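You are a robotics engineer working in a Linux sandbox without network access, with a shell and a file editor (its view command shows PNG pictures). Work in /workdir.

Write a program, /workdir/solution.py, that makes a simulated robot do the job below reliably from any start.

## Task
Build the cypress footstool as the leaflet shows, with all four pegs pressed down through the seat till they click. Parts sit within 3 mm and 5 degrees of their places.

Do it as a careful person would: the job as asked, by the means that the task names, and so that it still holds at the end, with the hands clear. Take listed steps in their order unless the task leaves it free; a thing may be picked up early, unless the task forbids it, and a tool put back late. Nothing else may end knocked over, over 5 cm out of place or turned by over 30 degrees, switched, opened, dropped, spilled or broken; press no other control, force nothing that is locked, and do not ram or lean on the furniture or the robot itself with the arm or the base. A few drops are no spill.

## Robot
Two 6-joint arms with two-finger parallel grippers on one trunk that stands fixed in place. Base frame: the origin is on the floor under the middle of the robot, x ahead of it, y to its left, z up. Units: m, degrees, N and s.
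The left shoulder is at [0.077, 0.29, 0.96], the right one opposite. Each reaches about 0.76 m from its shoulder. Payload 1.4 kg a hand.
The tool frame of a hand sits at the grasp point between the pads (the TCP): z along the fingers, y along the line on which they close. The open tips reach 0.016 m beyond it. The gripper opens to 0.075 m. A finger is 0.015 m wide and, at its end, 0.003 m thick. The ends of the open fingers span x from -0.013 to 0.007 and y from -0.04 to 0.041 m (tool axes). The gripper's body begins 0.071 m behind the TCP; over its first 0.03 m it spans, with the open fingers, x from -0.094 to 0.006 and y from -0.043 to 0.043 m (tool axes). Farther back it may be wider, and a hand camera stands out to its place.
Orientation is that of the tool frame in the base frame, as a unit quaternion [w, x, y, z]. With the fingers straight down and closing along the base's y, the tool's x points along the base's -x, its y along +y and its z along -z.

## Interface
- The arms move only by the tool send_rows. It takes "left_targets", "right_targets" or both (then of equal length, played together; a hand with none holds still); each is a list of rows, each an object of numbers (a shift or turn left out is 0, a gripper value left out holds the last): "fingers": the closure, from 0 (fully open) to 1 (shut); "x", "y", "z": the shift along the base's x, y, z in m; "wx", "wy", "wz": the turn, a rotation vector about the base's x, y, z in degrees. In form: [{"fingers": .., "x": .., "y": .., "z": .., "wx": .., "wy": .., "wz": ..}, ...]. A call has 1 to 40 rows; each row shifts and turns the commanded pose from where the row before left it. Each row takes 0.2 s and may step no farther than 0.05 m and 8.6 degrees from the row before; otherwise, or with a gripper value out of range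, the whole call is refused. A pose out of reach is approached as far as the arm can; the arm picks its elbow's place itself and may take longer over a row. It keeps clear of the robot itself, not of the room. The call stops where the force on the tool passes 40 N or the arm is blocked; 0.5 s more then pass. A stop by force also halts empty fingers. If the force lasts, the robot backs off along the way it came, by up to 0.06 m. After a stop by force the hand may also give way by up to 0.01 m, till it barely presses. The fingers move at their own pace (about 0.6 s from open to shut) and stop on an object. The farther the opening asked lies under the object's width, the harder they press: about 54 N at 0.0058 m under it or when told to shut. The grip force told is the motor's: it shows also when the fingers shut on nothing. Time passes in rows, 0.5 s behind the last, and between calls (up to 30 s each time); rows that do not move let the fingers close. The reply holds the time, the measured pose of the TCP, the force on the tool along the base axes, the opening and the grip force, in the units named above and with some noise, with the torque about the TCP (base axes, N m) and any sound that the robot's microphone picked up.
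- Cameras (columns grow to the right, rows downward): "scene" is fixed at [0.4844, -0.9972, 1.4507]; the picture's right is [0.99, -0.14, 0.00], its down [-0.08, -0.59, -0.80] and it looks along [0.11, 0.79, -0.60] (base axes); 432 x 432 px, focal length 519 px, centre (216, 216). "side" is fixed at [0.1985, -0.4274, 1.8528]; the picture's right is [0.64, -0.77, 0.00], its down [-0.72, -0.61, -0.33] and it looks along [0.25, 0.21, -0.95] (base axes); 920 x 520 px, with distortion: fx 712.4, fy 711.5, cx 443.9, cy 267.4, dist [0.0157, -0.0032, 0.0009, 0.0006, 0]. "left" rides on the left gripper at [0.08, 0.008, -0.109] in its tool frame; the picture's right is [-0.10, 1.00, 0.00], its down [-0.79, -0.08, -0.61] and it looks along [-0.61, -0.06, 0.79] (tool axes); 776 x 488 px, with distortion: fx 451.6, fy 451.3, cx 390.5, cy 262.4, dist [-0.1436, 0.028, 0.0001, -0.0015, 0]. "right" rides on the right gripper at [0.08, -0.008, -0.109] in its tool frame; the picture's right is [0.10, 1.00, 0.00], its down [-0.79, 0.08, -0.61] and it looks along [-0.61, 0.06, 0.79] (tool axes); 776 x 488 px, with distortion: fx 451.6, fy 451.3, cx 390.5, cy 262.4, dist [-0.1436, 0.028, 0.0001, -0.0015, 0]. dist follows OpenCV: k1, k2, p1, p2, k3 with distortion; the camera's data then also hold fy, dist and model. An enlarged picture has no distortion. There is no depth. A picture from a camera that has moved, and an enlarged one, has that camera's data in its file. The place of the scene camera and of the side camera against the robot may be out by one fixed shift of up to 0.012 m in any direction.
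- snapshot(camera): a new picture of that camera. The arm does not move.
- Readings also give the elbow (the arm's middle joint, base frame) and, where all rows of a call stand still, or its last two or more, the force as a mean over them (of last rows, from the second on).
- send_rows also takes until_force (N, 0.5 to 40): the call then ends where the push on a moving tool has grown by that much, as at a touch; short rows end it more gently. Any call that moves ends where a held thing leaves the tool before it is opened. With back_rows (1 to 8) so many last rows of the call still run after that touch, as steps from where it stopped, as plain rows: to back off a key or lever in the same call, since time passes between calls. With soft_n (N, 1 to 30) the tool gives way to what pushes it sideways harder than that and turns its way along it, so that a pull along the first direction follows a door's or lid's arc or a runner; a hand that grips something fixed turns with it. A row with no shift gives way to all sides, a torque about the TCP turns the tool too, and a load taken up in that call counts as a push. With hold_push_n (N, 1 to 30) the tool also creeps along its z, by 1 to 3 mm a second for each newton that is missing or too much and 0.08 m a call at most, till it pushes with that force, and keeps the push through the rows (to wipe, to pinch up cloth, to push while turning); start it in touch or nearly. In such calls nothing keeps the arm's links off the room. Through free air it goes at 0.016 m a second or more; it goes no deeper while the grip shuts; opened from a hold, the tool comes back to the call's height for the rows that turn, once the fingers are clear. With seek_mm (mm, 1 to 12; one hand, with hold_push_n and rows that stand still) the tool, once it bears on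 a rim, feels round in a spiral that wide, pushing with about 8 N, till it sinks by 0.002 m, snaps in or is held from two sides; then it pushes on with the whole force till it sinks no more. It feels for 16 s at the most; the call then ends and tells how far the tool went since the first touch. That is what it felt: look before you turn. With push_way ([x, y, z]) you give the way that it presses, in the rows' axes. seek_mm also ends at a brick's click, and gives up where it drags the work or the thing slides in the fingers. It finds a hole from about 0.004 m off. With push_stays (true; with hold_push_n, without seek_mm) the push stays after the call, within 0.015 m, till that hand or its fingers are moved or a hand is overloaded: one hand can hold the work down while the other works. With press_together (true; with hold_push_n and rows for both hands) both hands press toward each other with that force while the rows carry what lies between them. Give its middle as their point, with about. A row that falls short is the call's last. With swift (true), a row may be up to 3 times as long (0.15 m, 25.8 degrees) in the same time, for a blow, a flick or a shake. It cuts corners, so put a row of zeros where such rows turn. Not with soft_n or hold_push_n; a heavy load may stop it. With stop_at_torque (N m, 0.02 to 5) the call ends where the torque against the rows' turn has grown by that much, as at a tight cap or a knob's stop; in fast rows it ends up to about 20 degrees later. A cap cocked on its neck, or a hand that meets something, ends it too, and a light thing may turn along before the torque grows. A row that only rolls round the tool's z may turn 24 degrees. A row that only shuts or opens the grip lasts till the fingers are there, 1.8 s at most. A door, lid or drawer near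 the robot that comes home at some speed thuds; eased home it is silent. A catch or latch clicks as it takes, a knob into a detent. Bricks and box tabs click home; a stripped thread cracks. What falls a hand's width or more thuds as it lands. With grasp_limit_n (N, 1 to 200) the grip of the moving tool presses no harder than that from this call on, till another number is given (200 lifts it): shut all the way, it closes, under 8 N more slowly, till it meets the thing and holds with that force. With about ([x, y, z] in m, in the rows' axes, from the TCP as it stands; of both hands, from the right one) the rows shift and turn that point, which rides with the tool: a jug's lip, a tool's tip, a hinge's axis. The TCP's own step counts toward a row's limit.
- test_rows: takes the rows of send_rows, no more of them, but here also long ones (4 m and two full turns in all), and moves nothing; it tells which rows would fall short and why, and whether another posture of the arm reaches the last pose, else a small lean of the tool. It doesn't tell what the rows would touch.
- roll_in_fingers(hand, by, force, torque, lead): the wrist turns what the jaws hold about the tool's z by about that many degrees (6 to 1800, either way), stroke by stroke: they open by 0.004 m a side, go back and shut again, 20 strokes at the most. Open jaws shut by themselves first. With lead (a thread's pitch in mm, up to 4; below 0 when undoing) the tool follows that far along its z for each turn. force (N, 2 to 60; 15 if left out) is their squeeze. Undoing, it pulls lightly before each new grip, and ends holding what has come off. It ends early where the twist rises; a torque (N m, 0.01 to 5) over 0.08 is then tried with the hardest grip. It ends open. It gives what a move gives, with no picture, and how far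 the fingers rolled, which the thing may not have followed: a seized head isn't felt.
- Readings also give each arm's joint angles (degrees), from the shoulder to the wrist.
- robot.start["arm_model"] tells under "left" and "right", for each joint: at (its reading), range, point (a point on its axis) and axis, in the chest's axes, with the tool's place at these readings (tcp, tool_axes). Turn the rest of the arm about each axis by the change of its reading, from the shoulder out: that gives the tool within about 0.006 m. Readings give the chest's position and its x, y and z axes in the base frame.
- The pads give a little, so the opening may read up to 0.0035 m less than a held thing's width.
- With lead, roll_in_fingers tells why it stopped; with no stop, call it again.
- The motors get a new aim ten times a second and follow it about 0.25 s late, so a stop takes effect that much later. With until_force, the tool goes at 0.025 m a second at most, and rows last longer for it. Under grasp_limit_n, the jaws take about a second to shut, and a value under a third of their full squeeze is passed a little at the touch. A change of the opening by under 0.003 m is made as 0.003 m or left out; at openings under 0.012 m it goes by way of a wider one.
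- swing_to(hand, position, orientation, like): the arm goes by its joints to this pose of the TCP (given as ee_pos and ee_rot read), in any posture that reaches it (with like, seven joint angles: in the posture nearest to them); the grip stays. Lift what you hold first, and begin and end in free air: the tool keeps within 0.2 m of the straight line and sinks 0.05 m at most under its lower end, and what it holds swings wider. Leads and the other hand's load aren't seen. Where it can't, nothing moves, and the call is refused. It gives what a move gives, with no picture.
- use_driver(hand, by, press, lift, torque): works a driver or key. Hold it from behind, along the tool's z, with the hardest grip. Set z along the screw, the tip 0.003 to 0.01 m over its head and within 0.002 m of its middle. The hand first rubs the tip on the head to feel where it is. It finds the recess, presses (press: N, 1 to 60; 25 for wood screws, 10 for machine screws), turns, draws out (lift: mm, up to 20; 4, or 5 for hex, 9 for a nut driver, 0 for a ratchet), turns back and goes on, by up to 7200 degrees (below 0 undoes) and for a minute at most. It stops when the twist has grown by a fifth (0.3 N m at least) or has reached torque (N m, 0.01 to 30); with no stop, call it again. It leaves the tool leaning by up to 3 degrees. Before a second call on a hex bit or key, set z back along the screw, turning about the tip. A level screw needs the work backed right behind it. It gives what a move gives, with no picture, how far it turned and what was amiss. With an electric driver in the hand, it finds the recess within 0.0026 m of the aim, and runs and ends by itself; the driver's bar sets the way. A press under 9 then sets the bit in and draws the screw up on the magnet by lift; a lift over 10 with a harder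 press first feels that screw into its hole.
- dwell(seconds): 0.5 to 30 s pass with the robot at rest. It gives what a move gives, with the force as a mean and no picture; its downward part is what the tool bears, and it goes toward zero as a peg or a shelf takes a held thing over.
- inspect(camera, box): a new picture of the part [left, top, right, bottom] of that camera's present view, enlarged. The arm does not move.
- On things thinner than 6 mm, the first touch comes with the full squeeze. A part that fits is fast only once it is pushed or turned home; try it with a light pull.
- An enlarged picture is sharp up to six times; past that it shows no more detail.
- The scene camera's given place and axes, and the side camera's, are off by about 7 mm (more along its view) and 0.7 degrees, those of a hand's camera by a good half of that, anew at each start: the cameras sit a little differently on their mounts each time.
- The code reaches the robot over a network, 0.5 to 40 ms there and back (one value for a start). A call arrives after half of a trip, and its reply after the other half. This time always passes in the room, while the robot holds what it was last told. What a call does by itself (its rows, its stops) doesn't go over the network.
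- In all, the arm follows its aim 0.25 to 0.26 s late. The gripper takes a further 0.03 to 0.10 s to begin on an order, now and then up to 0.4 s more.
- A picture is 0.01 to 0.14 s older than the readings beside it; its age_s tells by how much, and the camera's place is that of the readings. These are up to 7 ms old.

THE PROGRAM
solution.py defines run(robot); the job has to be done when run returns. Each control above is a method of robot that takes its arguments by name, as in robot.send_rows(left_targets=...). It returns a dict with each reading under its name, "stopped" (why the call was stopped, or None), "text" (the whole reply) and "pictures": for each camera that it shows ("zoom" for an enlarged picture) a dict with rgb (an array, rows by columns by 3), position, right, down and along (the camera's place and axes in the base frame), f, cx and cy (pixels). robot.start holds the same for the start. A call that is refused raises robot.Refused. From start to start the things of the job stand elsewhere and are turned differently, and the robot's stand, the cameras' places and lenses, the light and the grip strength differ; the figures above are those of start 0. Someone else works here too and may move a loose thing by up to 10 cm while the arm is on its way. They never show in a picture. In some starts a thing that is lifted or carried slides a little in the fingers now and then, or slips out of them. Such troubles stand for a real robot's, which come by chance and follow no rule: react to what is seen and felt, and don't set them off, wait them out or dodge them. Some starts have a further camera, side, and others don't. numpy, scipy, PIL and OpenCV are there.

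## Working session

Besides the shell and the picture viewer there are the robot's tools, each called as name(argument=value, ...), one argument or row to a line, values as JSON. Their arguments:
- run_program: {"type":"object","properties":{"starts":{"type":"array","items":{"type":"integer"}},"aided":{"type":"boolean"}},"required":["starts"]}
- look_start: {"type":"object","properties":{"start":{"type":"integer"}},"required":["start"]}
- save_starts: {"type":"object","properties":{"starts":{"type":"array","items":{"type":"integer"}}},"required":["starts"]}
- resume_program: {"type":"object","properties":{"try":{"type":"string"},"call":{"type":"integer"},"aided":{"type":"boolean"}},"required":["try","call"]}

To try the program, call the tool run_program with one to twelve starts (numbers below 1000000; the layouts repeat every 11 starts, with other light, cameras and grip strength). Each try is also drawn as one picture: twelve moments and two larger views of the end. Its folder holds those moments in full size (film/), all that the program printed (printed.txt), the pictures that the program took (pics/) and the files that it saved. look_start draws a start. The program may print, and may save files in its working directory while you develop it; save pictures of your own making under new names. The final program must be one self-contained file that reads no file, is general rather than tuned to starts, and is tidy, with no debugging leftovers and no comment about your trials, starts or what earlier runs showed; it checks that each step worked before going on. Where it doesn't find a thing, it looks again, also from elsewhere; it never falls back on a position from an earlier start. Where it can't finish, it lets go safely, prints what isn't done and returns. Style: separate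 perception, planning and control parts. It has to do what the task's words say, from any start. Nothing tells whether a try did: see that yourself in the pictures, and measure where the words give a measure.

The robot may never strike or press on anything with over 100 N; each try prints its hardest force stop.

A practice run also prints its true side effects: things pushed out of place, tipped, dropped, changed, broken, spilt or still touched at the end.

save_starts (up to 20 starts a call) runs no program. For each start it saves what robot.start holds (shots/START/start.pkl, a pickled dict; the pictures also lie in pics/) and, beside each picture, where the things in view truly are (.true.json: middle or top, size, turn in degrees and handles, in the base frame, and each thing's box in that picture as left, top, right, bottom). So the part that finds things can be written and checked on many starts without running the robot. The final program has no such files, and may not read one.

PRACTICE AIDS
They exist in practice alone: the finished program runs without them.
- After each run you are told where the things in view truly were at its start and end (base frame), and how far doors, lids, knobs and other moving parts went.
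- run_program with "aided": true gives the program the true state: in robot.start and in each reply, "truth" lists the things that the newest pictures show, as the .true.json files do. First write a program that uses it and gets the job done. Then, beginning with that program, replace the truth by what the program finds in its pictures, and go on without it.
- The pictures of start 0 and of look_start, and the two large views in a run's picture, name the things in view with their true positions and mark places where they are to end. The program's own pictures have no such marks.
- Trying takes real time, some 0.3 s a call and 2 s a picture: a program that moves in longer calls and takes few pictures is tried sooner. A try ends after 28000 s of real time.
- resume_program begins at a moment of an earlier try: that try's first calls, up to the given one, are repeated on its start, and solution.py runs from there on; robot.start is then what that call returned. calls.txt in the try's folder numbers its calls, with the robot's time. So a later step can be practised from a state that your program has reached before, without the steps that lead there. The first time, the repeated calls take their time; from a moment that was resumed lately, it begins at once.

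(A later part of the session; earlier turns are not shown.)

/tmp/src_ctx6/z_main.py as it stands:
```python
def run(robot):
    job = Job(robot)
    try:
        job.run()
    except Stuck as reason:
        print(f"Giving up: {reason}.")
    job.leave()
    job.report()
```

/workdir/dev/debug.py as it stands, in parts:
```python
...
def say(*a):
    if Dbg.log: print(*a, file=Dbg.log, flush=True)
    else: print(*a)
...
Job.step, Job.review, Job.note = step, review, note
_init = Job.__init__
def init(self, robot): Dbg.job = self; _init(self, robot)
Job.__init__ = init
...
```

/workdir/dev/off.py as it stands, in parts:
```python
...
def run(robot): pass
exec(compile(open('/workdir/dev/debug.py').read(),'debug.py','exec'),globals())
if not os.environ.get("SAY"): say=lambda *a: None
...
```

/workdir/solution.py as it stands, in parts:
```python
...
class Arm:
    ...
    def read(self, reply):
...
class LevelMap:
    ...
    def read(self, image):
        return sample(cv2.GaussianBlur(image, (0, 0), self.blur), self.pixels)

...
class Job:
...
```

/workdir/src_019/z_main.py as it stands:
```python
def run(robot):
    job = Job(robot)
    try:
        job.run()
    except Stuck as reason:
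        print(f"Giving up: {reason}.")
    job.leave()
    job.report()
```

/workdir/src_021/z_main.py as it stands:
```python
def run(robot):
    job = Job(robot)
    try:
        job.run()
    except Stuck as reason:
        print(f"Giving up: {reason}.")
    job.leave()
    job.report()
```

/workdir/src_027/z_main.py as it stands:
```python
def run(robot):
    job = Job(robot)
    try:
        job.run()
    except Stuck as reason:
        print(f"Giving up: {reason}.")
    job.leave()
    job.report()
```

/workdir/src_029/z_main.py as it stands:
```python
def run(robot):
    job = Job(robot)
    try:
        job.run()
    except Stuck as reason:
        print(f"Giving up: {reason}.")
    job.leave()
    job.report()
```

```bash
cd /workdir; cat src/h_control.py src/i_skills.py
```

```text
# ======================================================================================
# Control, first part: moving an arm.
# ======================================================================================

ROWS_PER_CALL = 40
PUSH_STEP, BLOCKED, HARDEST_PUSH = 5.0, 20.0, 34.0  # N
HELD_UP = 0.0045  # a tool that stays this far above where it is sent rests on something


class Mishap(Exception):
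    """A step did not go as planned; the job looks round and plans again."""


class Astray(Mishap):
    """A body is not where it was thought to be."""

    def __init__(self, body, how):
        super().__init__(f"the {NAMES[body.shape]} {how}")
        self.body = body


class Dropped(Astray):
    def __init__(self, body):
        super().__init__(body, "slipped out of the fingers")


def eased(poses, longest, widest):
    """Poses along a finely given path, one a row, setting off and arriving gently."""
    efforts = [max(step / longest, spin / widest) for step, spin in itertools.starmap(distance, zip(poses, poses[1:]))]
    done = np.r_[0, np.cumsum(efforts)]
    speeds = np.ones(math.ceil(done[-1] + 1.8))
    speeds[[1, -2]] = 0.75
    speeds[[0, -1]] = 0.35
    places = np.interp(np.cumsum(speeds) / speeds.sum() * done[-1], done, np.arange(len(poses)))
    return [between(poses[k], poses[k + 1], place - k) for place, k in zip(places, np.minimum(places.astype(int), len(poses) - 2))]


def slowed(hand, readings):
    """All but the first of some tool poses, with more between them near a straight elbow, where the hand strays if it is hurried."""
    bends = np.radians(solve_joints(hand, np.array(readings))[:, 2]) + math.atan2(*FOREARM)
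    counts = np.nan_to_num(np.abs(np.diff(1 / np.sin(bends.clip(0.25, np.pi / 2)))) / 0.1).astype(int) + 1
    return [between(first, second, (k + 1) / count) for first, second, count in zip(readings, readings[1:], counts) for k in range(count)]


class Mover:
    """Turns true poses of a tool into rows, and keeps the arm's readings up to date."""

    def __init__(self, robot):
        self.robot = robot

    def send(self, arm, readings, opening=None, origin=None, **options):
        """Plays tool poses, given as they will be read; origin is the last one played, if the tool was held off it."""
        origin = arm.reading if origin is None else origin
        readings = slowed(arm.hand, [origin, *readings])
        rows = [dict(zip(("x", "y", "z", "wx", "wy", "wz"), np.concatenate(difference(*pair)).tolist()))
                for pair in zip([origin, *readings], readings)]
        if opening is not None:
            rows[0]["fingers"] = float(np.clip(1 - opening / FULL_OPENING, 0, 1))
        for first in range(0, len(rows), ROWS_PER_CALL):
            try:
                reply = self.robot.send_rows(**{arm.hand + "_targets": rows[first:first + ROWS_PER_CALL]}, **options)
            except self.robot.Refused as refusal:
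                raise Mishap(f"a move was refused: {refusal}") from refusal
            arm.read(reply)
            if reply["stopped"]:
                break
        if arm.load is not None and ("left the tool" in (reply["stopped"] or "") or arm.opening < arm.grip.width - 0.007):
            body, arm.load = arm.load, None
            raise Dropped(body)
        if "out of reach" in reply["text"] and distance(arm.reading, readings[-1])[0] > 0.004:
            arm.failures.append(solve_joints(arm.hand, readings[-1]))
            raise Mishap(f"the {arm.hand} arm fell short of its aim")
        return reply

    def set_opening(self, arm, opening, **options):
        return self.send(arm, [arm.reading], opening, **options)

    def follow(self, arm, corners, opening=None):
        """Goes through these joint readings in free air."""
        pace = (0.045, 8.0) if arm.load is None else (0.022, 6.5)
        readings = [reading for pair in zip([arm.joints, *corners], corners) for reading in eased(tool_pose(arm.hand, np.linspace(*pair, 25)), *pace)]
        reply = self.send(arm, readings, opening)
        if reply["stopped"] or distance(arm.reading, readings[-1])[0] > 0.02:
            raise Mishap(f"the {arm.hand} arm did not arrive: {reply['stopped']}")

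    def reading_for(self, arm, tool):
        joints = arm.solve(tool)
        if joint_room(joints) < -5:
            arm.failures.append(arm.joints)
            raise Mishap(f"the {arm.hand} arm cannot reach its aim")
        return tool_pose(arm.hand, joints)

    def slide(self, arm, tools, step=0.015, **options):
        """Goes straight to a true pose, or through several; gives the reply."""
        stops, readings = [self.reading_for(arm, tool) for tool in np.reshape(tools, (-1, 4, 4))], []
        for start, goal in zip([arm.reading, *stops], stops):
            length, angle = distance(start, goal)
            count = math.ceil(max(length / step, angle / 5, 1))
            readings += [between(start, goal, (k + 1) / count) for k in range(count)]
        return self.send(arm, readings, **options)

    def settle(self, arm, tool, within, points=np.zeros((1, 3)), tries=4):
        """Goes straight through free air, and corrects till some points of the tool are read this near to their aims.

        Gives False, and takes its push back, if the tool comes to rest on something.
        """
        lag = 0.0
        for k in range(tries):
            aim = between(arm.tool.pose, tool, 0.6 if k else 1.0)
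            wary = {"until_force": BLOCKED} if arm.tool.pose[2, 3] - tool[2, 3] > 0.015 else {}
            reply = self.slide(arm, aim, **wary)
            if reply["stopped"]:
                raise Mishap(f"the {arm.hand} arm was stopped: {reply['stopped']}")
            lag += arm.tool.pose[2, 3] - aim[2, 3]
            if lag > HELD_UP:
                self.slide(arm, raised(arm.tool.pose, lag))
                return False
            if miss(arm.tool.pose, tool, points) < within:
                break
        return True

    def push_down(self, arm, tip, deepest):
        """Pushes straight down with a point of the tool, a little harder each time, till it clicks or goes no further.

        The soft joints would let the tip skid, so they are sent further by as much as they give. Tells whether it clicked.
        """
        start, sent, idle_force = arm.tool.pose, arm.reading, arm.force[2]
        force, clicked = 0.0, False

        def loaded(force):
            joints = arm.solve(raised(start, arm.tool.pose[2, 3] - start[2, 3]))
            return tool_pose(arm.hand, joints + joint_give(arm.hand, joints, tip, -force * Z))

        def bear(force):
            wanted = loaded(force)
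            rows = math.ceil(distance(sent, wanted)[0] / 0.004) + 1
            return wanted, self.send(arm, [between(sent, wanted, (k + 1) / rows) for k in range(rows)] + [wanted] * 2, origin=sent)

        skid = norm((carry(loaded(PUSH_STEP), tip) - carry(loaded(0.0), tip))[:2])
        step = PUSH_STEP * np.clip(0.002 / max(skid, 1e-6), 0.5, 1)
        for _ in range(40):
            force = min(force, max(arm.force[2] - idle_force, 0) + 0.4 * step) + step
            sent, reply = bear(force)
            home, clicked = clicked, clicked or any(sound in str(reply.get("heard")) for sound in ("click", "snap"))
            strayed = norm((carry(arm.tool.pose, tip) - carry(start, tip))[:2]) > 0.005
            if reply["stopped"]:
                return clicked
            if home or strayed or max(force, arm.force[2]) > HARDEST_PUSH or arm.tool.pose[2, 3] < start[2, 3] - deepest:
                break
        bear(0.0)
        return clicked

    def lower(self, arm, depth, force, step=0.001):
        """Goes straight down till it meets this force; gives the reply."""
        return self.slide(arm, raised(arm.tool.pose, -depth), step, until_force=force)
# ======================================================================================
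# Control, second part: what a hand does with a part.
# ======================================================================================

TOUCH = 8  # N
FIRST_SQUEEZE, FULL_SQUEEZE = 6, 200  # N; a hard grip would shoot away a peg that is caught by its bevel
ENTRY = {LEG: 0.0, RAIL: LEG_NOTCH_DEEP, SEAT: GROOVE_DEEP, PEG: PEG_STARTED}  # how far over its place a part can first touch
POISE = 0.004  # the gap under a part at the last look
DRAG_LAG = 0.015  # the seat stays this far behind the aim of the fingers that draw it
SHORTFALL = {RAIL: 0.004, SEAT: 0.0025, PEG: 0.005}  # a part that stops this far above its place has met something


def squared_to_pads(shape, in_hand, grip):
    """Where a part lies in the hand once the pads have shut on it."""
    if shape is PEG and grip.width == PEG_THICK:
        rotation = aligning(in_hand[:3, 2], in_hand[:3, 2] * [1, 0, 1])
    else:
        normal = in_hand[:3, :3] @ grip.tool[:3, 1] if shape is not PEG else in_hand[:3, 2]
        rotation = aligning(normal, Y * np.sign(normal[1]))
    squared = pose(rotation) @ in_hand
    squared[1, 3] = inverse(grip.tool)[1, 3]
    return squared


def around(point, reach):
    return point + reach * np.vstack([np.eye(3), -np.eye(3)])


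class Hands:
    def __init__(self, robot, arms, eyes):
        self.arms, self.eyes, self.mover = arms, eyes, Mover(robot)

    def other(self, arm):
        return self.arms[arm is self.arms[0]]

    def obstacles(self, arm, *without):
        bodies = [body for body in self.eyes.solids() if body is not arm.load and body not in without]
        return [(body.shape, body.pose) for body in bodies] + arm_obstacles(self.other(arm))

    def travel(self, arm, joints, opening=None):
        way = None
        if joint_room(joints) > -5:
            way = WayFinder(arm, joints, self.obstacles(arm), self.eyes.table, max(arm.opening, opening or 0)).search()
        if way is None:
            arm.failures.append(joints)
            raise Mishap(f"the {arm.hand} arm finds no free way")
        self.mover.follow(arm, way, opening)

    def park(self, arm, target, watched, busy=()):
        """Takes an arm to where it sees a target and hides none of the watched points from the fixed cameras."""
        lines = [(camera.pose[:3, 3], point) for camera in self.eyes.fixed for point in watched]
        joints = choose_lookout(arm, target, lines, busy)
        if np.abs(joints - arm.joints).max() > 6:
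            self.travel(arm, joints, FULL_OPENING)

    def make_way(self, arm, tools):
        """Parks the other arm clear of one that is to work at these poses, looking at the last of them."""
        places = np.array(tools)[:, :3, 3]
        self.park(self.other(arm), places[-1], places[-1:], arm_points(arm, np.nan_to_num(arm.solve(tools))))

    def unseen(self, arm, focus, close=None, watchers=2):
        """Looks for some bodies with a hand's own camera, and with others too if close gives points to enlarge."""
        views = [self.eyes.view(self.eyes.on_hand[arm])]
        if close is not None:
            views += self.eyes.close_views(arm, focus, close, watchers)
        return self.eyes.find_again(views, focus)

    def look(self, arm, focus, close=None, watchers=2):
        for body in self.unseen(arm, focus, close, watchers):
            raise Astray(body, "is not where it was expected")

    def approach(self, arm, tool, opening=None):
        """Travels to a true pose, or over it by as much as the arm's height may be in doubt there."""
        margin = 2.5 * arm.height_doubt(np.nan_to_num(arm.solve(tool))) - 0.008
        options = arm.solve([raised(tool, height) for height in np.linspace(max(margin, 0), 0, 4)])
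        self.travel(arm, options[np.minimum(arm.room(options), LEAST_ROOM).argmax()], opening)

    def grasp(self, arm, body, grip):
        self.eyes.unsure(body, RELEASED)
        vantage = choose_vantage(arm, body, grip, self.obstacles(arm))
        if vantage is not None:
            self.approach(arm, vantage, grip.opening)
            self.look(arm, [body])
        self.approach(arm, grip.hover(body.pose), grip.opening)
        close = body.corners if body.shape is not PEG else None if body.floor == TABLE else around(body.middle, 0.055)
        self.look(arm, [body], close, 1)
        self.mover.settle(arm, grip.hover(body.pose), 0.002)
        self.mover.settle(arm, raised(body.pose @ grip.tool, 0.005), 0.0015)
        self.look(arm, [body])
        where = body.pose
        if body.shape is PEG and not on_end(where):
            self.mover.settle(arm, raised(where @ grip.tool, 0.002), 0.0008)
            if self.mover.lower(arm, 0.008, TOUCH)["stopped"]:
                where = raised(where, np.clip(arm.tool.pose[2, 3] - (where @ grip.tool)[2, 3] + 0.0005, -0.004, 0.004))
        else:
            self.mover.settle(arm, where @ grip.tool, 0.0008)
        self.mover.set_opening(arm, 0.0, grasp_limit_n=FIRST_SQUEEZE)
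        self.mover.set_opening(arm, 0.0, grasp_limit_n=FULL_SQUEEZE)
        arm.grip = grip
        if abs(arm.opening - grip.width + 0.001) > 0.004:
            self.back_off(arm)
            raise Astray(body, "was not between the fingers")
        arm.origin = body.pose
        arm.load, arm.in_hand = body, squared_to_pads(body.shape, inverse(arm.tool.pose) @ where, grip)

    def take(self, arm, body, grip):
        self.grasp(arm, body, grip)
        self.mover.settle(arm, raised(arm.tool.pose, 0.003 + (LIFT if body.floor == TABLE else RISE[body.shape])), 0.003)

    def steer(self, arm, touching, gap, within, tries=4):
        """Holds the load a gap over a pose at which it would touch. If it touches sooner, it hangs lower than it seemed to."""
        for _ in range(3):
            tool, corners = raised(touching, gap) @ inverse(arm.in_hand), carry(arm.in_hand, arm.load.shape.corners)
            if self.mover.settle(arm, tool, within, corners, tries):
                return
            arm.in_hand = inverse(arm.tool.pose) @ raised(arm.load.pose, min(touching[2, 3] - arm.load.pose[2, 3], -0.001))
        raise Mishap(f"the {NAMES[arm.load.shape]} is caught on something")

    def line_up(self, arm, entry, focus, close):
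        """Poises the load over the pose that entry gives, looking and correcting till it is seen there."""
        for _ in range(4):
            self.steer(arm, entry(), POISE, 0.001)
            self.eyes.unsure(arm.load, SURVEYED)
            self.look(arm, focus, close)
            if miss(arm.load.pose, raised(entry(), POISE), arm.load.shape.corners) < 0.002:
                return
        raise Mishap(f"the {NAMES[arm.load.shape]} could not be lined up")

    def set_down(self, arm, goal, beyond=0.004):
        """Lowers the load till it rests; gives the height that it then has over its goal."""
        drop = arm.load.pose[2, 3] - goal[2, 3]
        stopped = drop > 0.008 and self.mover.lower(arm, drop - 0.004, TOUCH, 0.002)["stopped"]
        if not stopped and arm.force[2] < TOUCH:
            self.mover.lower(arm, arm.load.pose[2, 3] - goal[2, 3] + beyond, TOUCH)
        return arm.load.pose[2, 3] - goal[2, 3]

    def back_off(self, arm):
        """Draws the fingers away. If they cannot open, they close again a little, or they would take along what they are wedged in."""
        if arm.opening > 0.003:
            self.mover.set_opening(arm, arm.grip.opening)
            if arm.opening < arm.grip.opening - 0.004:
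                self.mover.set_opening(arm, arm.opening - 0.004)
        self.mover.settle(arm, arm.tool.pose @ shift(z=-arm.grip.back_off), 0.005)

    def let_go(self, arm, goal):
        body, arm.load = arm.load, None
        body.floor = TABLE if on_table(body.shape, goal) else None
        if body.floor is not None:
            body.pose = levelled(body.shape, body.pose)
        self.eyes.unsure(body, RELEASED)
        self.back_off(arm)

    def set_free(self, arm):
        """Sets whatever a hand holds on what lies under it, and lets go."""
        if arm.load is not None:
            self.mover.lower(arm, arm.load.corners[:, 2].min() - TABLE + 0.005, TOUCH, 0.004)
            self.let_go(arm, arm.load.pose)

    def withdraw(self, arm):
        """Lifts an empty hand away from the table, where things may no longer be as they were known."""
        if arm.load is None:
            goal = choose_retreat(arm, self.obstacles(arm))
            if goal[2, 3] > arm.tool.pose[2, 3] + 0.01:
                self.mover.slide(arm, goal)

    def bring(self, arm, wanted):
        self.approach(arm, wanted @ inverse(arm.in_hand))
        self.eyes.unsure(arm.load, RELEASED)

    def put_down(self, arm, goal):
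        body = arm.load
        self.bring(arm, raised(goal, LIFT))
        if not self.unseen(arm, [body], np.vstack([body.corners, carry(goal, body.shape.corners)]), 1):
            self.steer(arm, goal, POISE, 0.0015)
        self.set_down(arm, goal, 0.01)
        self.let_go(arm, goal)
        self.look(arm, [body])

    def fit_in(self, arm, aim, built):
        """Puts the load into the stool, at the pose that aim gives."""
        body = arm.load
        self.bring(arm, raised(aim(), RISE[body.shape]))
        if body.shape is PEG:
            focus, close = [body, built[-1]], around(aim()[:3, 3], 0.055)
        else:
            focus = [body, *built[:2]]
            close = np.vstack([carry(aim(), body.shape.corners), *(part.corners for part in focus)])
        self.look(arm, focus, close)

        def entry():
            return raised(aim(), ENTRY[body.shape])

        for _ in range(3):
            self.line_up(arm, entry, focus, close)
            if body.shape is LEG:
                self.steer(arm, entry(), 0.001, 0.0006, 12)
                break
            self.steer(arm, entry(), POISE - 0.001, 0.0007, 10)
            if self.set_down(arm, aim(), 0.0 if body.shape is PEG else 0.004) < SHORTFALL[body.shape]:
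                break
            self.mover.settle(arm, raised(arm.tool.pose, entry()[2, 3] + POISE - body.pose[2, 3]), 0.003)
        else:
            raise Mishap(f"the {NAMES[body.shape]} does not go in")
        self.let_go(arm, aim())
        for part in built:
            self.eyes.unsure(part, SURVEYED)
        if body.shape is PEG:
            body.pose = raised(aim(), PEG_STARTED - PEG_LOOSE)
        elif body.shape is SEAT:
            body.floor = aim()[2, 3]
        self.look(arm, focus, close)

    def press(self, move, hole, stool):
        """Presses a peg home; tells whether it clicked."""
        arm, peg = move.arm, move.body
        rise = PEG_LONG - peg_depth(peg, hole())
        close = around(hole()[:3, 3], 0.055)

        def over_peg(height):
            return pose(move.rotation, carry(hole(), Z * (rise + height)) - move.rotation @ move.tip)

        self.approach(arm, over_peg(0.018), 0.0)
        self.look(arm, [stool])
        self.mover.settle(arm, over_peg(0.005), 0.001)
        self.look(arm, [stool])
        self.mover.settle(arm, over_peg(0.003), 0.0008)
        clicked = self.mover.push_down(arm, move.tip, rise + 0.014)
        self.mover.settle(arm, over_peg(0.018), 0.005)
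        self.eyes.unsure(stool, RELEASED)
        if not clicked:
            self.eyes.unsure(peg, FRESH)
            self.look(arm, [stool, peg], close)
        return clicked

    def shove(self, move):
        """Slides the stool over the table by its seat, which would come off the pegs if it were lifted."""
        arm, stool = move.arm, move.body
        riders = {peg: inverse(stool.pose) @ peg.pose for peg in self.eyes.all(PEG) if peg.floor != TABLE}
        self.grasp(arm, stool, move.grip)
        ends = [shift(*DRAG_LAG * unit((goal - start)[:3, 3])) @ goal for start, goal in zip([stool.pose, *move.goals], move.goals)]
        self.mover.slide(arm, raised(ends + move.goals[-1:], 0.002) @ inverse(arm.in_hand), 0.005, until_force=BLOCKED)
        self.mover.lower(arm, 0.005, TOUCH)
        self.let_go(arm, move.goals[-1])
        self.eyes.unsure(stool, FRESH)
        self.look(arm, [stool], stool.corners)
        for peg, place in riders.items():
            peg.pose = stool.pose @ place
            self.eyes.unsure(peg, FRESH)
            self.look(arm, [stool, peg], around(peg.middle, 0.055))

    def drag(self, move):
        arm, seat = move.arm, move.body
        self.eyes.unsure(seat, RELEASED)
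        self.approach(arm, raised(seat.pose @ move.hook, 0.035), 0.0)
        self.look(arm, [seat])
        self.mover.settle(arm, raised(seat.pose @ move.hook, 0.016), 0.0015)
        self.look(arm, [seat])
        self.mover.settle(arm, seat.pose @ move.hook, 0.0015)
        pull = seat.pose[:3, :3] @ move.pull
        self.mover.slide(arm, shift(*pull + DRAG_LAG * unit(pull)) @ arm.tool.pose, 0.008)
        self.mover.settle(arm, shift(*-0.005 * unit(pull)) @ arm.tool.pose, 0.003)
        self.mover.settle(arm, raised(arm.tool.pose, 0.035), 0.005)
        seat.pose = move.goal
        self.eyes.unsure(seat, FRESH)
        self.look(arm, [seat])
```

```bash
cd /workdir; grep -l Traceback runs/*/log.txt | head -30; for f in $(grep -l Traceback runs/*/log.txt); do echo $f; grep -A40 Traceback $f | tail -4; done | cut -c1-200; du -sh runs; df -h . | tail -1
```

```text
runs/006_start10/log.txt
runs/006_start2/log.txt
runs/006_start6/log.txt
runs/006_start7/log.txt
runs/008_start10/log.txt
runs/008_start2/log.txt
runs/008_start6/log.txt
runs/008_start7/log.txt
runs/011_start6/log.txt
runs/014_start10/log.txt
runs/006_start10/log.txt
    leaving += [corner] * leaves
               ~~~~~~~~~^~~~~~~~
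TypeError: can't multiply sequence by non-int of type 'numpy.bool'

runs/006_start2/log.txt
    leaving += [corner] * leaves
               ~~~~~~~~~^~~~~~~~
TypeError: can't multiply sequence by non-int of type 'numpy.bool'

runs/006_start6/log.txt
    leaving += [corner] * leaves
               ~~~~~~~~~^~~~~~~~
TypeError: can't multiply sequence by non-int of type 'numpy.bool'

runs/006_start7/log.txt
    leaving += [corner] * leaves
               ~~~~~~~~~^~~~~~~~
TypeError: can't multiply sequence by non-int of type 'numpy.bool'

runs/008_start10/log.txt
  File "solution.py", line 2011, in follow
    raise Mishap(f"the {arm.hand} arm did not arrive: {reply['stopped']}")
<run_path>.Mishap: the right arm did not arrive: stopped in row 11 (right hand): the held thing left the tool; the commanded pose is now the measured one

runs/008_start2/log.txt
  File "solution.py", line 2076, in travel
    raise Mishap(f"the {arm.hand} arm finds no free way")
<run_path>.Mishap: the right arm finds no free way

runs/008_start6/log.txt
  File "solution.py", line 2094, in look
    raise Mishap(f"the {NAMES[body.shape]} is not where it was expected")
<run_path>.Mishap: the peg is not where it was expected

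runs/008_start7/log.txt
  File "solution.py", line 2011, in follow
    raise Mishap(f"the {arm.hand} arm did not arrive: {reply['stopped']}")
<run_path>.Mishap: the left arm did not arrive: stopped in row 6 (left hand): the held thing left the tool; the commanded pose is now the measured one

runs/011_start6/log.txt
  File "solution.py", line 1868, in _set_aside
    raise NoPlan(f"the {NAMES[step.body.shape]} cannot be moved out of the way")
<run_path>.NoPlan: the peg cannot be moved out of the way

runs/014_start10/log.txt
    return min(options, key=lambda option: option[0])[1]
           ~~~^^^^^^^^^^^^^^^^^^^^^^^^^^^^^^^^^^^^^^^
ValueError: min() iterable argument is empty

7.4G	runs
/dev/vda        252G  9.2G   72G  12% /
```

```bash
cd /workdir; cat src/f_world.py
```

```text
# ======================================================================================
# Perception, third part: keeping track of where everything is.
# ======================================================================================

KIT = {SEAT: 1, LEG: 2, BLOCK: 1, RAIL: 1, PEG: 4}
FALLEN = {LEG: [pose(turn(Y, 90)), pose(turn(X, 90))], RAIL: [pose(turn(X, 90))]}
PERCHED = {SEAT: [shift(z=LEG_HIGH - GROOVE_DEEP / 2)],  # how a board may have landed on the legs
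           RAIL: [RAIL_PLACE, shift(z=LEG_HIGH - LEG_NOTCH_DEEP), shift(z=LEG_HIGH), levelled(RAIL, *FALLEN[RAIL], LEG_HIGH)]}
FRESH, RELEASED, SURVEYED, SETTLED = 0.008, 0.003, 0.0015, 0.0004  # how far off a body's place may be
MOVED = 0.02  # a body that fits only this far from its place has been moved, perhaps between two pictures
SEEN = 0.55  # the support from which a body counts as seen


@dataclass
class Support:
    """For each view of a body, the share of its edge samples that lie on the picture's edges, and their number."""

    shares: np.ndarray
    counts: np.ndarray

    @property
    def share(self):
        return self.shares @ self.counts / self.counts.sum()

    @property
    def is_firm(self):
        """Whether the views bear the body out together, and none of them clearly speaks against it."""
        return min(self.share, (self.shares + 0.25 + 10 / self.counts).min()) >= SEEN


def is_borne(peg, seat):
    """Whether a peg at this pose would stay on the seat, and neither fall off it nor through one of its slots."""
    x, y = np.abs(carry(inverse(seat.pose) @ peg, np.outer([0, -0.45, 0.45], Z * PEG_LONG))[:, :2]).T
    held = (x < seat.shape.high[0]) & (y < seat.shape.high[1]) & ~((x < SLOT_LONG / 2) & (y > SLOT_INNER) & (y < SLOT_OUTER))
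    return held[0] or held[1:].all()


class Camera:
    """A camera that rides on an arm, or stands fixed if arm is None."""

    def __init__(self, name, picture, arm=None):
        self.name, self.arm = name, arm
        self.size = np.array(picture["rgb"].shape[1::-1])
        self.f, self.centre = picture["f"], np.array([picture["cx"], picture["cy"]])
        self.bulge = picture["dist"][:2] if picture.get("dist") is not None else (0, 0)
        if arm is None:
            self.frame, self.mount, self.doubt = Frame(camera_pose(picture)), np.eye(4), spread(0.008, 0.6)
        else:
            self.frame, self.mount = arm.tool, inverse(arm.reading) @ camera_pose(picture)

    @property
    def pose(self):
        return self.frame.pose @ self.mount

    def calibrate(self, pictures):
        """Finds where a hand's camera truly sits, from its view of the open fingers."""
        mount, fingers = Frame(self.mount), Body(Fingers(self.arm.opening), np.eye(4))
        views = [View(picture, mount) for picture in pictures]
        fit = Fit(views, [Tie(mount, self.mount, spread(0.003, 0.3))])
        for view in views:
            fit.align(view, [fingers])
        if fit.support()[0] > SEEN:
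            self.mount = mount.pose

    def box_around(self, points):
        """The part of the picture that holds these points; None if most of them lie outside it."""
        local = carry(inverse(self.pose), points)
        flat = local[:, :2] / np.maximum(local[:, 2:], 1e-3)
        square = np.minimum((flat ** 2).sum(1, keepdims=True), 2)
        pixels = flat * (1 + self.bulge[0] * square + self.bulge[1] * square ** 2) * self.f + self.centre
        if ((pixels > 0) & (pixels < self.size)).all(1).mean() < 0.5:
            return None
        low, high = pixels.min(0).clip(0), np.minimum(pixels.max(0), self.size)
        half = self.size / 2 * np.clip(((high - low + 12) / self.size).max(), 1 / 6, 1)
        middle = ((low + high) / 2).clip(half, self.size - half)
        return np.rint(np.r_[middle - half, middle + half]).astype(int).tolist()

    def blank(self, box):
        """An empty picture with about the geometry that this part of the view will have, once enlarged."""
        scale = self.size[0] / (box[2] - box[0])
        cx, cy = (self.centre - box[:2]) * scale
        return {"rgb": np.zeros((*self.size[::-1], 3), np.uint8), "f": self.f * scale, "cx": cx, "cy": cy}


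class Eyes:
    """Takes pictures, and fits the bodies, the tools and the cameras to them."""

    def __init__(self, robot, arms):
        self.robot, self.arms = robot, arms
        pictures = robot.start["pictures"]
        self.fixed = [Camera(name, pictures[name]) for name in ("side", "scene") if name in pictures]
        self.on_hand = {arm: Camera(arm.hand, pictures[arm.hand], arm) for arm in arms}
        self.kit, self.bodies, self.doubts = dict(KIT), [], {}
        self.weeded = []  # bodies that were no longer seen at their poses
        self.table = self.leaflet = None

    def all(self, shape):
        return [body for body in self.bodies if body.shape is shape]

    def solids(self):
        return self.bodies + [self.leaflet] * (self.leaflet is not None)

    def add(self, body, metres):
        self.bodies.append(body)
        self.doubts[body] = metres

    def retire(self, body):
        """Stops looking for a body, which has become a part of another."""
        self.bodies.remove(body)
        self.kit[body.shape] -= 1

    def unsure(self, body, metres):
        self.doubts[body] = max(self.doubts[body], metres)

    def picture(self, camera):
        return self.robot.snapshot(camera=camera.name)["pictures"][camera.name]

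    def view(self, camera, picture=None):
        view = View(picture or self.picture(camera), camera.frame, camera.mount)
        view.camera = camera
        for arm in self.arms:
            *links, tool = arm.links()
            lumps = finger_lumps(arm.opening) + palm_lumps(arm.opening)
            view.palms.append(carry(tool, (-0.045, 0, -0.06)))
            margin = 0.0015
            if arm is not camera.arm:
                margin += 2 * math.sqrt(np.trace(arm.tool_doubt()[:3, :3]) / 3)
                lumps += MOTOR_LUMPS + CAMERA_LUMPS
                for link, corners in ARM_LUMPS.items():
                    view.cover(carry(links[link], corners.reshape(-1, 3)), 0.014)
            for corners in lumps:
                view.cover(carry(tool, corners.reshape(-1, 3)), min(margin, 0.012))
        return view

    def close_views(self, arm, bodies, points, count):
        """Enlarged views of some points, from the cameras off this arm that show the most of these bodies."""
        options = []
        for camera in [*self.on_hand.values(), *self.fixed]:
            if camera.arm is not arm and (box := camera.box_around(points)):
                trial = self.view(camera, camera.blank(box))
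                fewest = min(len(s.points) if (s := sight(trial, body, self.solids())) else 0 for body in bodies)
                sharpness = min(trial.f / norm(camera.pose[:3, 3] - points.mean(0)), 3000)
                options += [(math.sqrt(fewest) * sharpness, camera, box)] * (fewest > 0)
        return [self.view(camera, self.robot.inspect(camera=camera.name, box=box)["pictures"]["zoom"])
                for _, camera, box in sorted(options, key=lambda option: -option[0])[:count]]

    def _body_tie(self, body):
        metres = self.doubts[body]
        for arm in self.arms:
            if arm.load is body:
                return Tie(body, arm.in_hand, spread((metres, 0.0003, metres), (0.7, 1000 * metres, 0.7), arm.tool.pose), arm.tool)
        degrees = metres * 50 / body.shape.radius
        if body.floor is None:
            return Tie(body, body.pose, spread(metres, min(degrees, 3.0)))
        tilt = 0.3 if body.shape is PEG else 0.05
        return Tie(body, levelled(body.shape, body.pose, body.floor), spread((metres, metres, 0.0001), (tilt, tilt, degrees)))

    def track(self, views, focus=()):
        """Fits all that these views show; gives, for each such body, how well they bear it out."""
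        loads = [arm.load for arm in self.arms if arm.load is not None]
        arms = [arm for arm in self.arms if arm.load is not None or any(view.camera.arm is arm for view in views)]
        cameras = [camera for camera in self.fixed if any(view.camera is camera for view in views)]
        bodies = [body for body in self.bodies if body in loads or any(sight(view, body) for view in views)]
        before = {body: body.pose for body in bodies}
        ties = [Tie(arm.tool, arm.tool.pose, arm.tool_doubt()) for arm in arms] + [self._body_tie(body) for body in bodies]
        ties += [Tie(camera.frame, camera.frame.pose, camera.doubt + (not loads) * spread(0.0003, 0.02)) for camera in cameras]
        fit = Fit(views, ties, self.solids())
        tallies = {}
        for view in views:
            for body, (share, expected) in self._align(fit, view, bodies, loads, focus).items():
                if expected > 0:
                    tallies.setdefault(body, []).append((share, expected))
        for arm in arms:
            if arm.load is not None:
                arm.in_hand = inverse(arm.tool.pose) @ arm.load.pose
            arm.learn(arm.tool.pose, fit.doubt(arm.tool))
        for camera in cameras:
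            camera.doubt = fit.doubt(camera.frame)
        for body in set(bodies) - set(loads):
            if fit.chosen(None, [body]):
                self.doubts[body] = np.clip(0.5 * self.doubts[body], SETTLED, SURVEYED)
            else:
                body.pose = before[body]
        return {body: Support(*np.transpose(tally)) for body, tally in tallies.items()}

    def find_again(self, views, focus):
        """Tracks, and starts afresh with a wider range if some of the focus fit badly; gives the ones that still do."""
        frames = [*self.bodies, *(camera.frame for camera in self.fixed), *(arm.tool for arm in self.arms)]
        before = [(thing, dict(vars(thing))) for thing in [*frames, *self.fixed, *self.arms]]
        places = {body: body.middle for body in focus if all(body is not arm.load for arm in self.arms)}
        unseen = []
        for order in (views, views[:1] + views[:0:-1]):
            supports = self.track(order, focus)
            unseen = [body for body in focus if (not supports[body].is_firm if body in supports else body in unseen)
                      or norm(body.middle - places.get(body, body.middle)) > MOVED]
            if not unseen:
                break
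            for thing, state in before:
                vars(thing).update(state)
            for body in unseen:
                self.unsure(body, FRESH)
        return unseen

    @staticmethod
    def _align(fit, view, bodies, loads, focus):
        """Lays the bodies on one view, and keeps in the fit those that it bears out."""
        resting = [body for body in bodies if body not in loads]
        own_load = view.camera.arm is not None and view.camera.arm.load is not None
        supports = {}
        for group in (loads, resting) if own_load else (resting, loads):
            if not group:
                continue
            fit.align(view, group)
            for body in group:
                if body in focus and len(group) > 1 and fit.support([view], [body])[0] < 0.7:
                    fit.align(view, [body])
                share, expected = fit.support([view], [body])
                ends_share, ends_expected = fit.support([view], [body], ends_only=True)
                supports[body] = min(share, ends_share + 0.15 + 1 / max(ends_expected, 1)), expected
            poor = [body for body in group if supports[body][0] < 0.45 and fit.chosen([view], [body])]
            if poor:
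                fit.drop([view], poor)
                fit.step()
                fit.step()
        return supports

    def misplaced(self, views, trusted=()):
        """The bodies that are not where the views should show them."""
        loose = [body for body in self.bodies if body not in trusted]
        supports = self.track(views, loose) if self.bodies else {}
        return [body for body in loose if body in supports and supports[body].share < 0.45 and supports[body].counts.sum() > 8]

    def missing(self):
        return [shape for shape, count in self.kit.items() for _ in range(count - len(self.all(shape)))]

    def take_stock(self, views, trusted=()):
        """Checks the known bodies against some views, and searches these for the others."""
        self._weed(views, trusted)
        boards = [shape for shape in self.kit if shape is not PEG]
        for shapes, guess in ((boards, self._standing), ([PEG], self._standing), (boards + [PEG], self._standing),
                              (FALLEN, self._fallen), ([SEAT], self._perched), ([RAIL], self._perched)):
            count = len(self.bodies)
            for k, view in enumerate(views):
                wanted = [shape for shape in shapes if shape in self.missing()]
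                untried = self.table is None and PEG not in shapes
                if wanted and self.bodies and untried:
                    self.track([view])
                for shape in wanted:
                    self._adopt(guess(shape, view), view, views[:k + 1] if untried else views)
            if len(self.bodies) > count:
                self._recall(self.bodies[-1])
                self._weed(views, trusted)
        if self.table is None and self.bodies:
            self.track(views)
            self.table = find_table(views, self.bodies)
            self.leaflet = find_leaflet(views, self.table)
            self.table.high[0] = max(body.corners[:, 0].min() if body is self.leaflet else body.corners[:, 0].max() for body in self.solids())

    def _weed(self, views, trusted):
        poses = {body: body.pose for body in self.bodies}
        for body in self.misplaced(views, trusted):
            body.pose = poses[body]
            self.bodies.remove(body)
            self.weeded.append(body)

    def _recall(self, found):
        """Takes back the boards that seemed gone only because a seat had landed over them."""
        for body in self.weeded[::-1] if found.shape is SEAT and found.floor is None else []:
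            if body.shape in set(self.missing()) - {PEG} and norm((body.middle - found.middle)[:2]) < SEAT.radius:
                self.weeded.remove(body)
                self.bodies.append(body)

    def _resting(self, shape, view, rests, floor):
        return [Body(shape, guess, floor) for rest in rests for guess in top_face_guesses(view, shape, rest, self.kit[shape] + 2)]

    def _fallen(self, shape, view):
        return self._resting(shape, view, [levelled(shape, rest, 0.0) for rest in FALLEN[shape]], TABLE)

    def _perched(self, shape, view):
        legs = [body for body in self.bodies + self.weeded if body.shape is LEG and body.pose[2, 2] > 0.99]
        return [body for body in self._resting(shape, view, PERCHED[shape], None)
                if any(norm((body.middle - leg.middle)[:2]) < shape.radius for leg in legs)]

    def _standing(self, shape, view):
        """Bodies of one shape that a view may show: boards the right way up on the table, or pegs on it or on the seat."""
        if shape is not PEG:
            return self._resting(shape, view, [np.eye(4)], TABLE)
        guesses = [Body(PEG, guess) for guess in peg_guesses(view, TABLE)]
        for top in self.all(SEAT) + self.all(STOOL):
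            floor = top.corners[:, 2].max()
            guesses += [Body(PEG, guess, floor) for guess in peg_guesses(view, floor) if is_borne(guess, top)]
        return guesses + [Body(PEG, standing_peg(stool.pose @ hole, PEG_LOOSE), None) for stool in self.all(STOOL) for hole in HOLE_PLACES]

    def _adopt(self, guesses, view, witnesses):
        """Takes on those guesses that the witnesses bear out, as far as bodies are missing."""
        found = []
        for body in guesses:
            if not self._is_taken(body, view):
                slack = (0.004, 0.5) if len(witnesses) == 1 or body.floor is None else (0.001, 0.2)
                sideways = 0.001 if body.floor is None and body.shape is PEG else 0.005
                doubt = spread((sideways, sideways, slack[0]), (slack[1], slack[1], 0.3 / body.shape.radius))
                fit = Fit(witnesses, [Tie(body, body.pose, doubt)], self.solids())
                share, expected = fit.refine([view], [body], (4, 3)).refine(witnesses, [body], (4, 2.5)).support()
                found.append(((share - 0.5) * math.sqrt(expected), body))
        for score, body in sorted(found, key=lambda entry: -entry[0]):
            if score > (0.4 if body.shape is PEG else 0.8) and body.shape in self.missing() and not self._is_taken(body, view):
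                self.add(body, SURVEYED if body.floor is None else FRESH)

    def _is_taken(self, body, view):
        """Whether a body would stand partly inside one that is known, or is a known peg seen in another way."""
        eye = view.pose[:3, 3]
        if body.shape is PEG and any(norm(np.cross(unit(body.middle - eye), peg.middle - eye)) < 0.007 for peg in self.all(PEG)):
            return True
        inner = body.shape.middle + (body.shape.corners - body.shape.middle) * np.linspace(0, 0.7, 5)[:, None, None]
        points = carry(body.pose, inner.reshape(-1, 3))
        for other in self.all(PEG) if body.floor is None else self.solids():
            local = carry(inverse(other.pose), points)[:, None]
            boxes = other.shape.boxes if body.shape is PEG else np.array([(other.shape.low, other.shape.high)])
            if ((local > boxes[:, 0]) & (local < boxes[:, 1])).all(2).any():
                return True
        return False
```

```bash
cd /workdir; dev/ed <<'E'
sub('z_', '''    except Stuck as reason:
''', '''    except Exception as reason:  # whatever the cause, the hands must let go and come away
''')
sub('j_', "except (Mishap, NoPlan) as trouble:\n                self.note", "except (Mishap, NoPlan, np.linalg.LinAlgError) as trouble:\n                self.note")
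E
python - <<'E'
p='/workdir/dev/debug.py'
s=open(p).read()
s=s.replace("_init = Job.__init__\n", '''_jrun = Job.run
def jrun(self):
    try: _jrun(self)
    except Stuck: raise
    except Exception:
        say(traceback.format_exc()); print(traceback.format_exc()[-400:]); raise
Job.run = jrun
_init = Job.__init__
''')
open(p,'w').write(s)
E
cat src/z_main.py; python dev/build.py dev/debug.py LAST_TROUBLE=14 LAST_CALL=1200; python -c "import ast;ast.parse(open('solution.py').read())"
```

```text
def run(robot):
    job = Job(robot)
    try:
        job.run()
    except Exception as reason:  # whatever the cause, the hands must let go and come away
        print(f"Giving up: {reason}.")
    job.leave()
    job.report()
3259 lines
```

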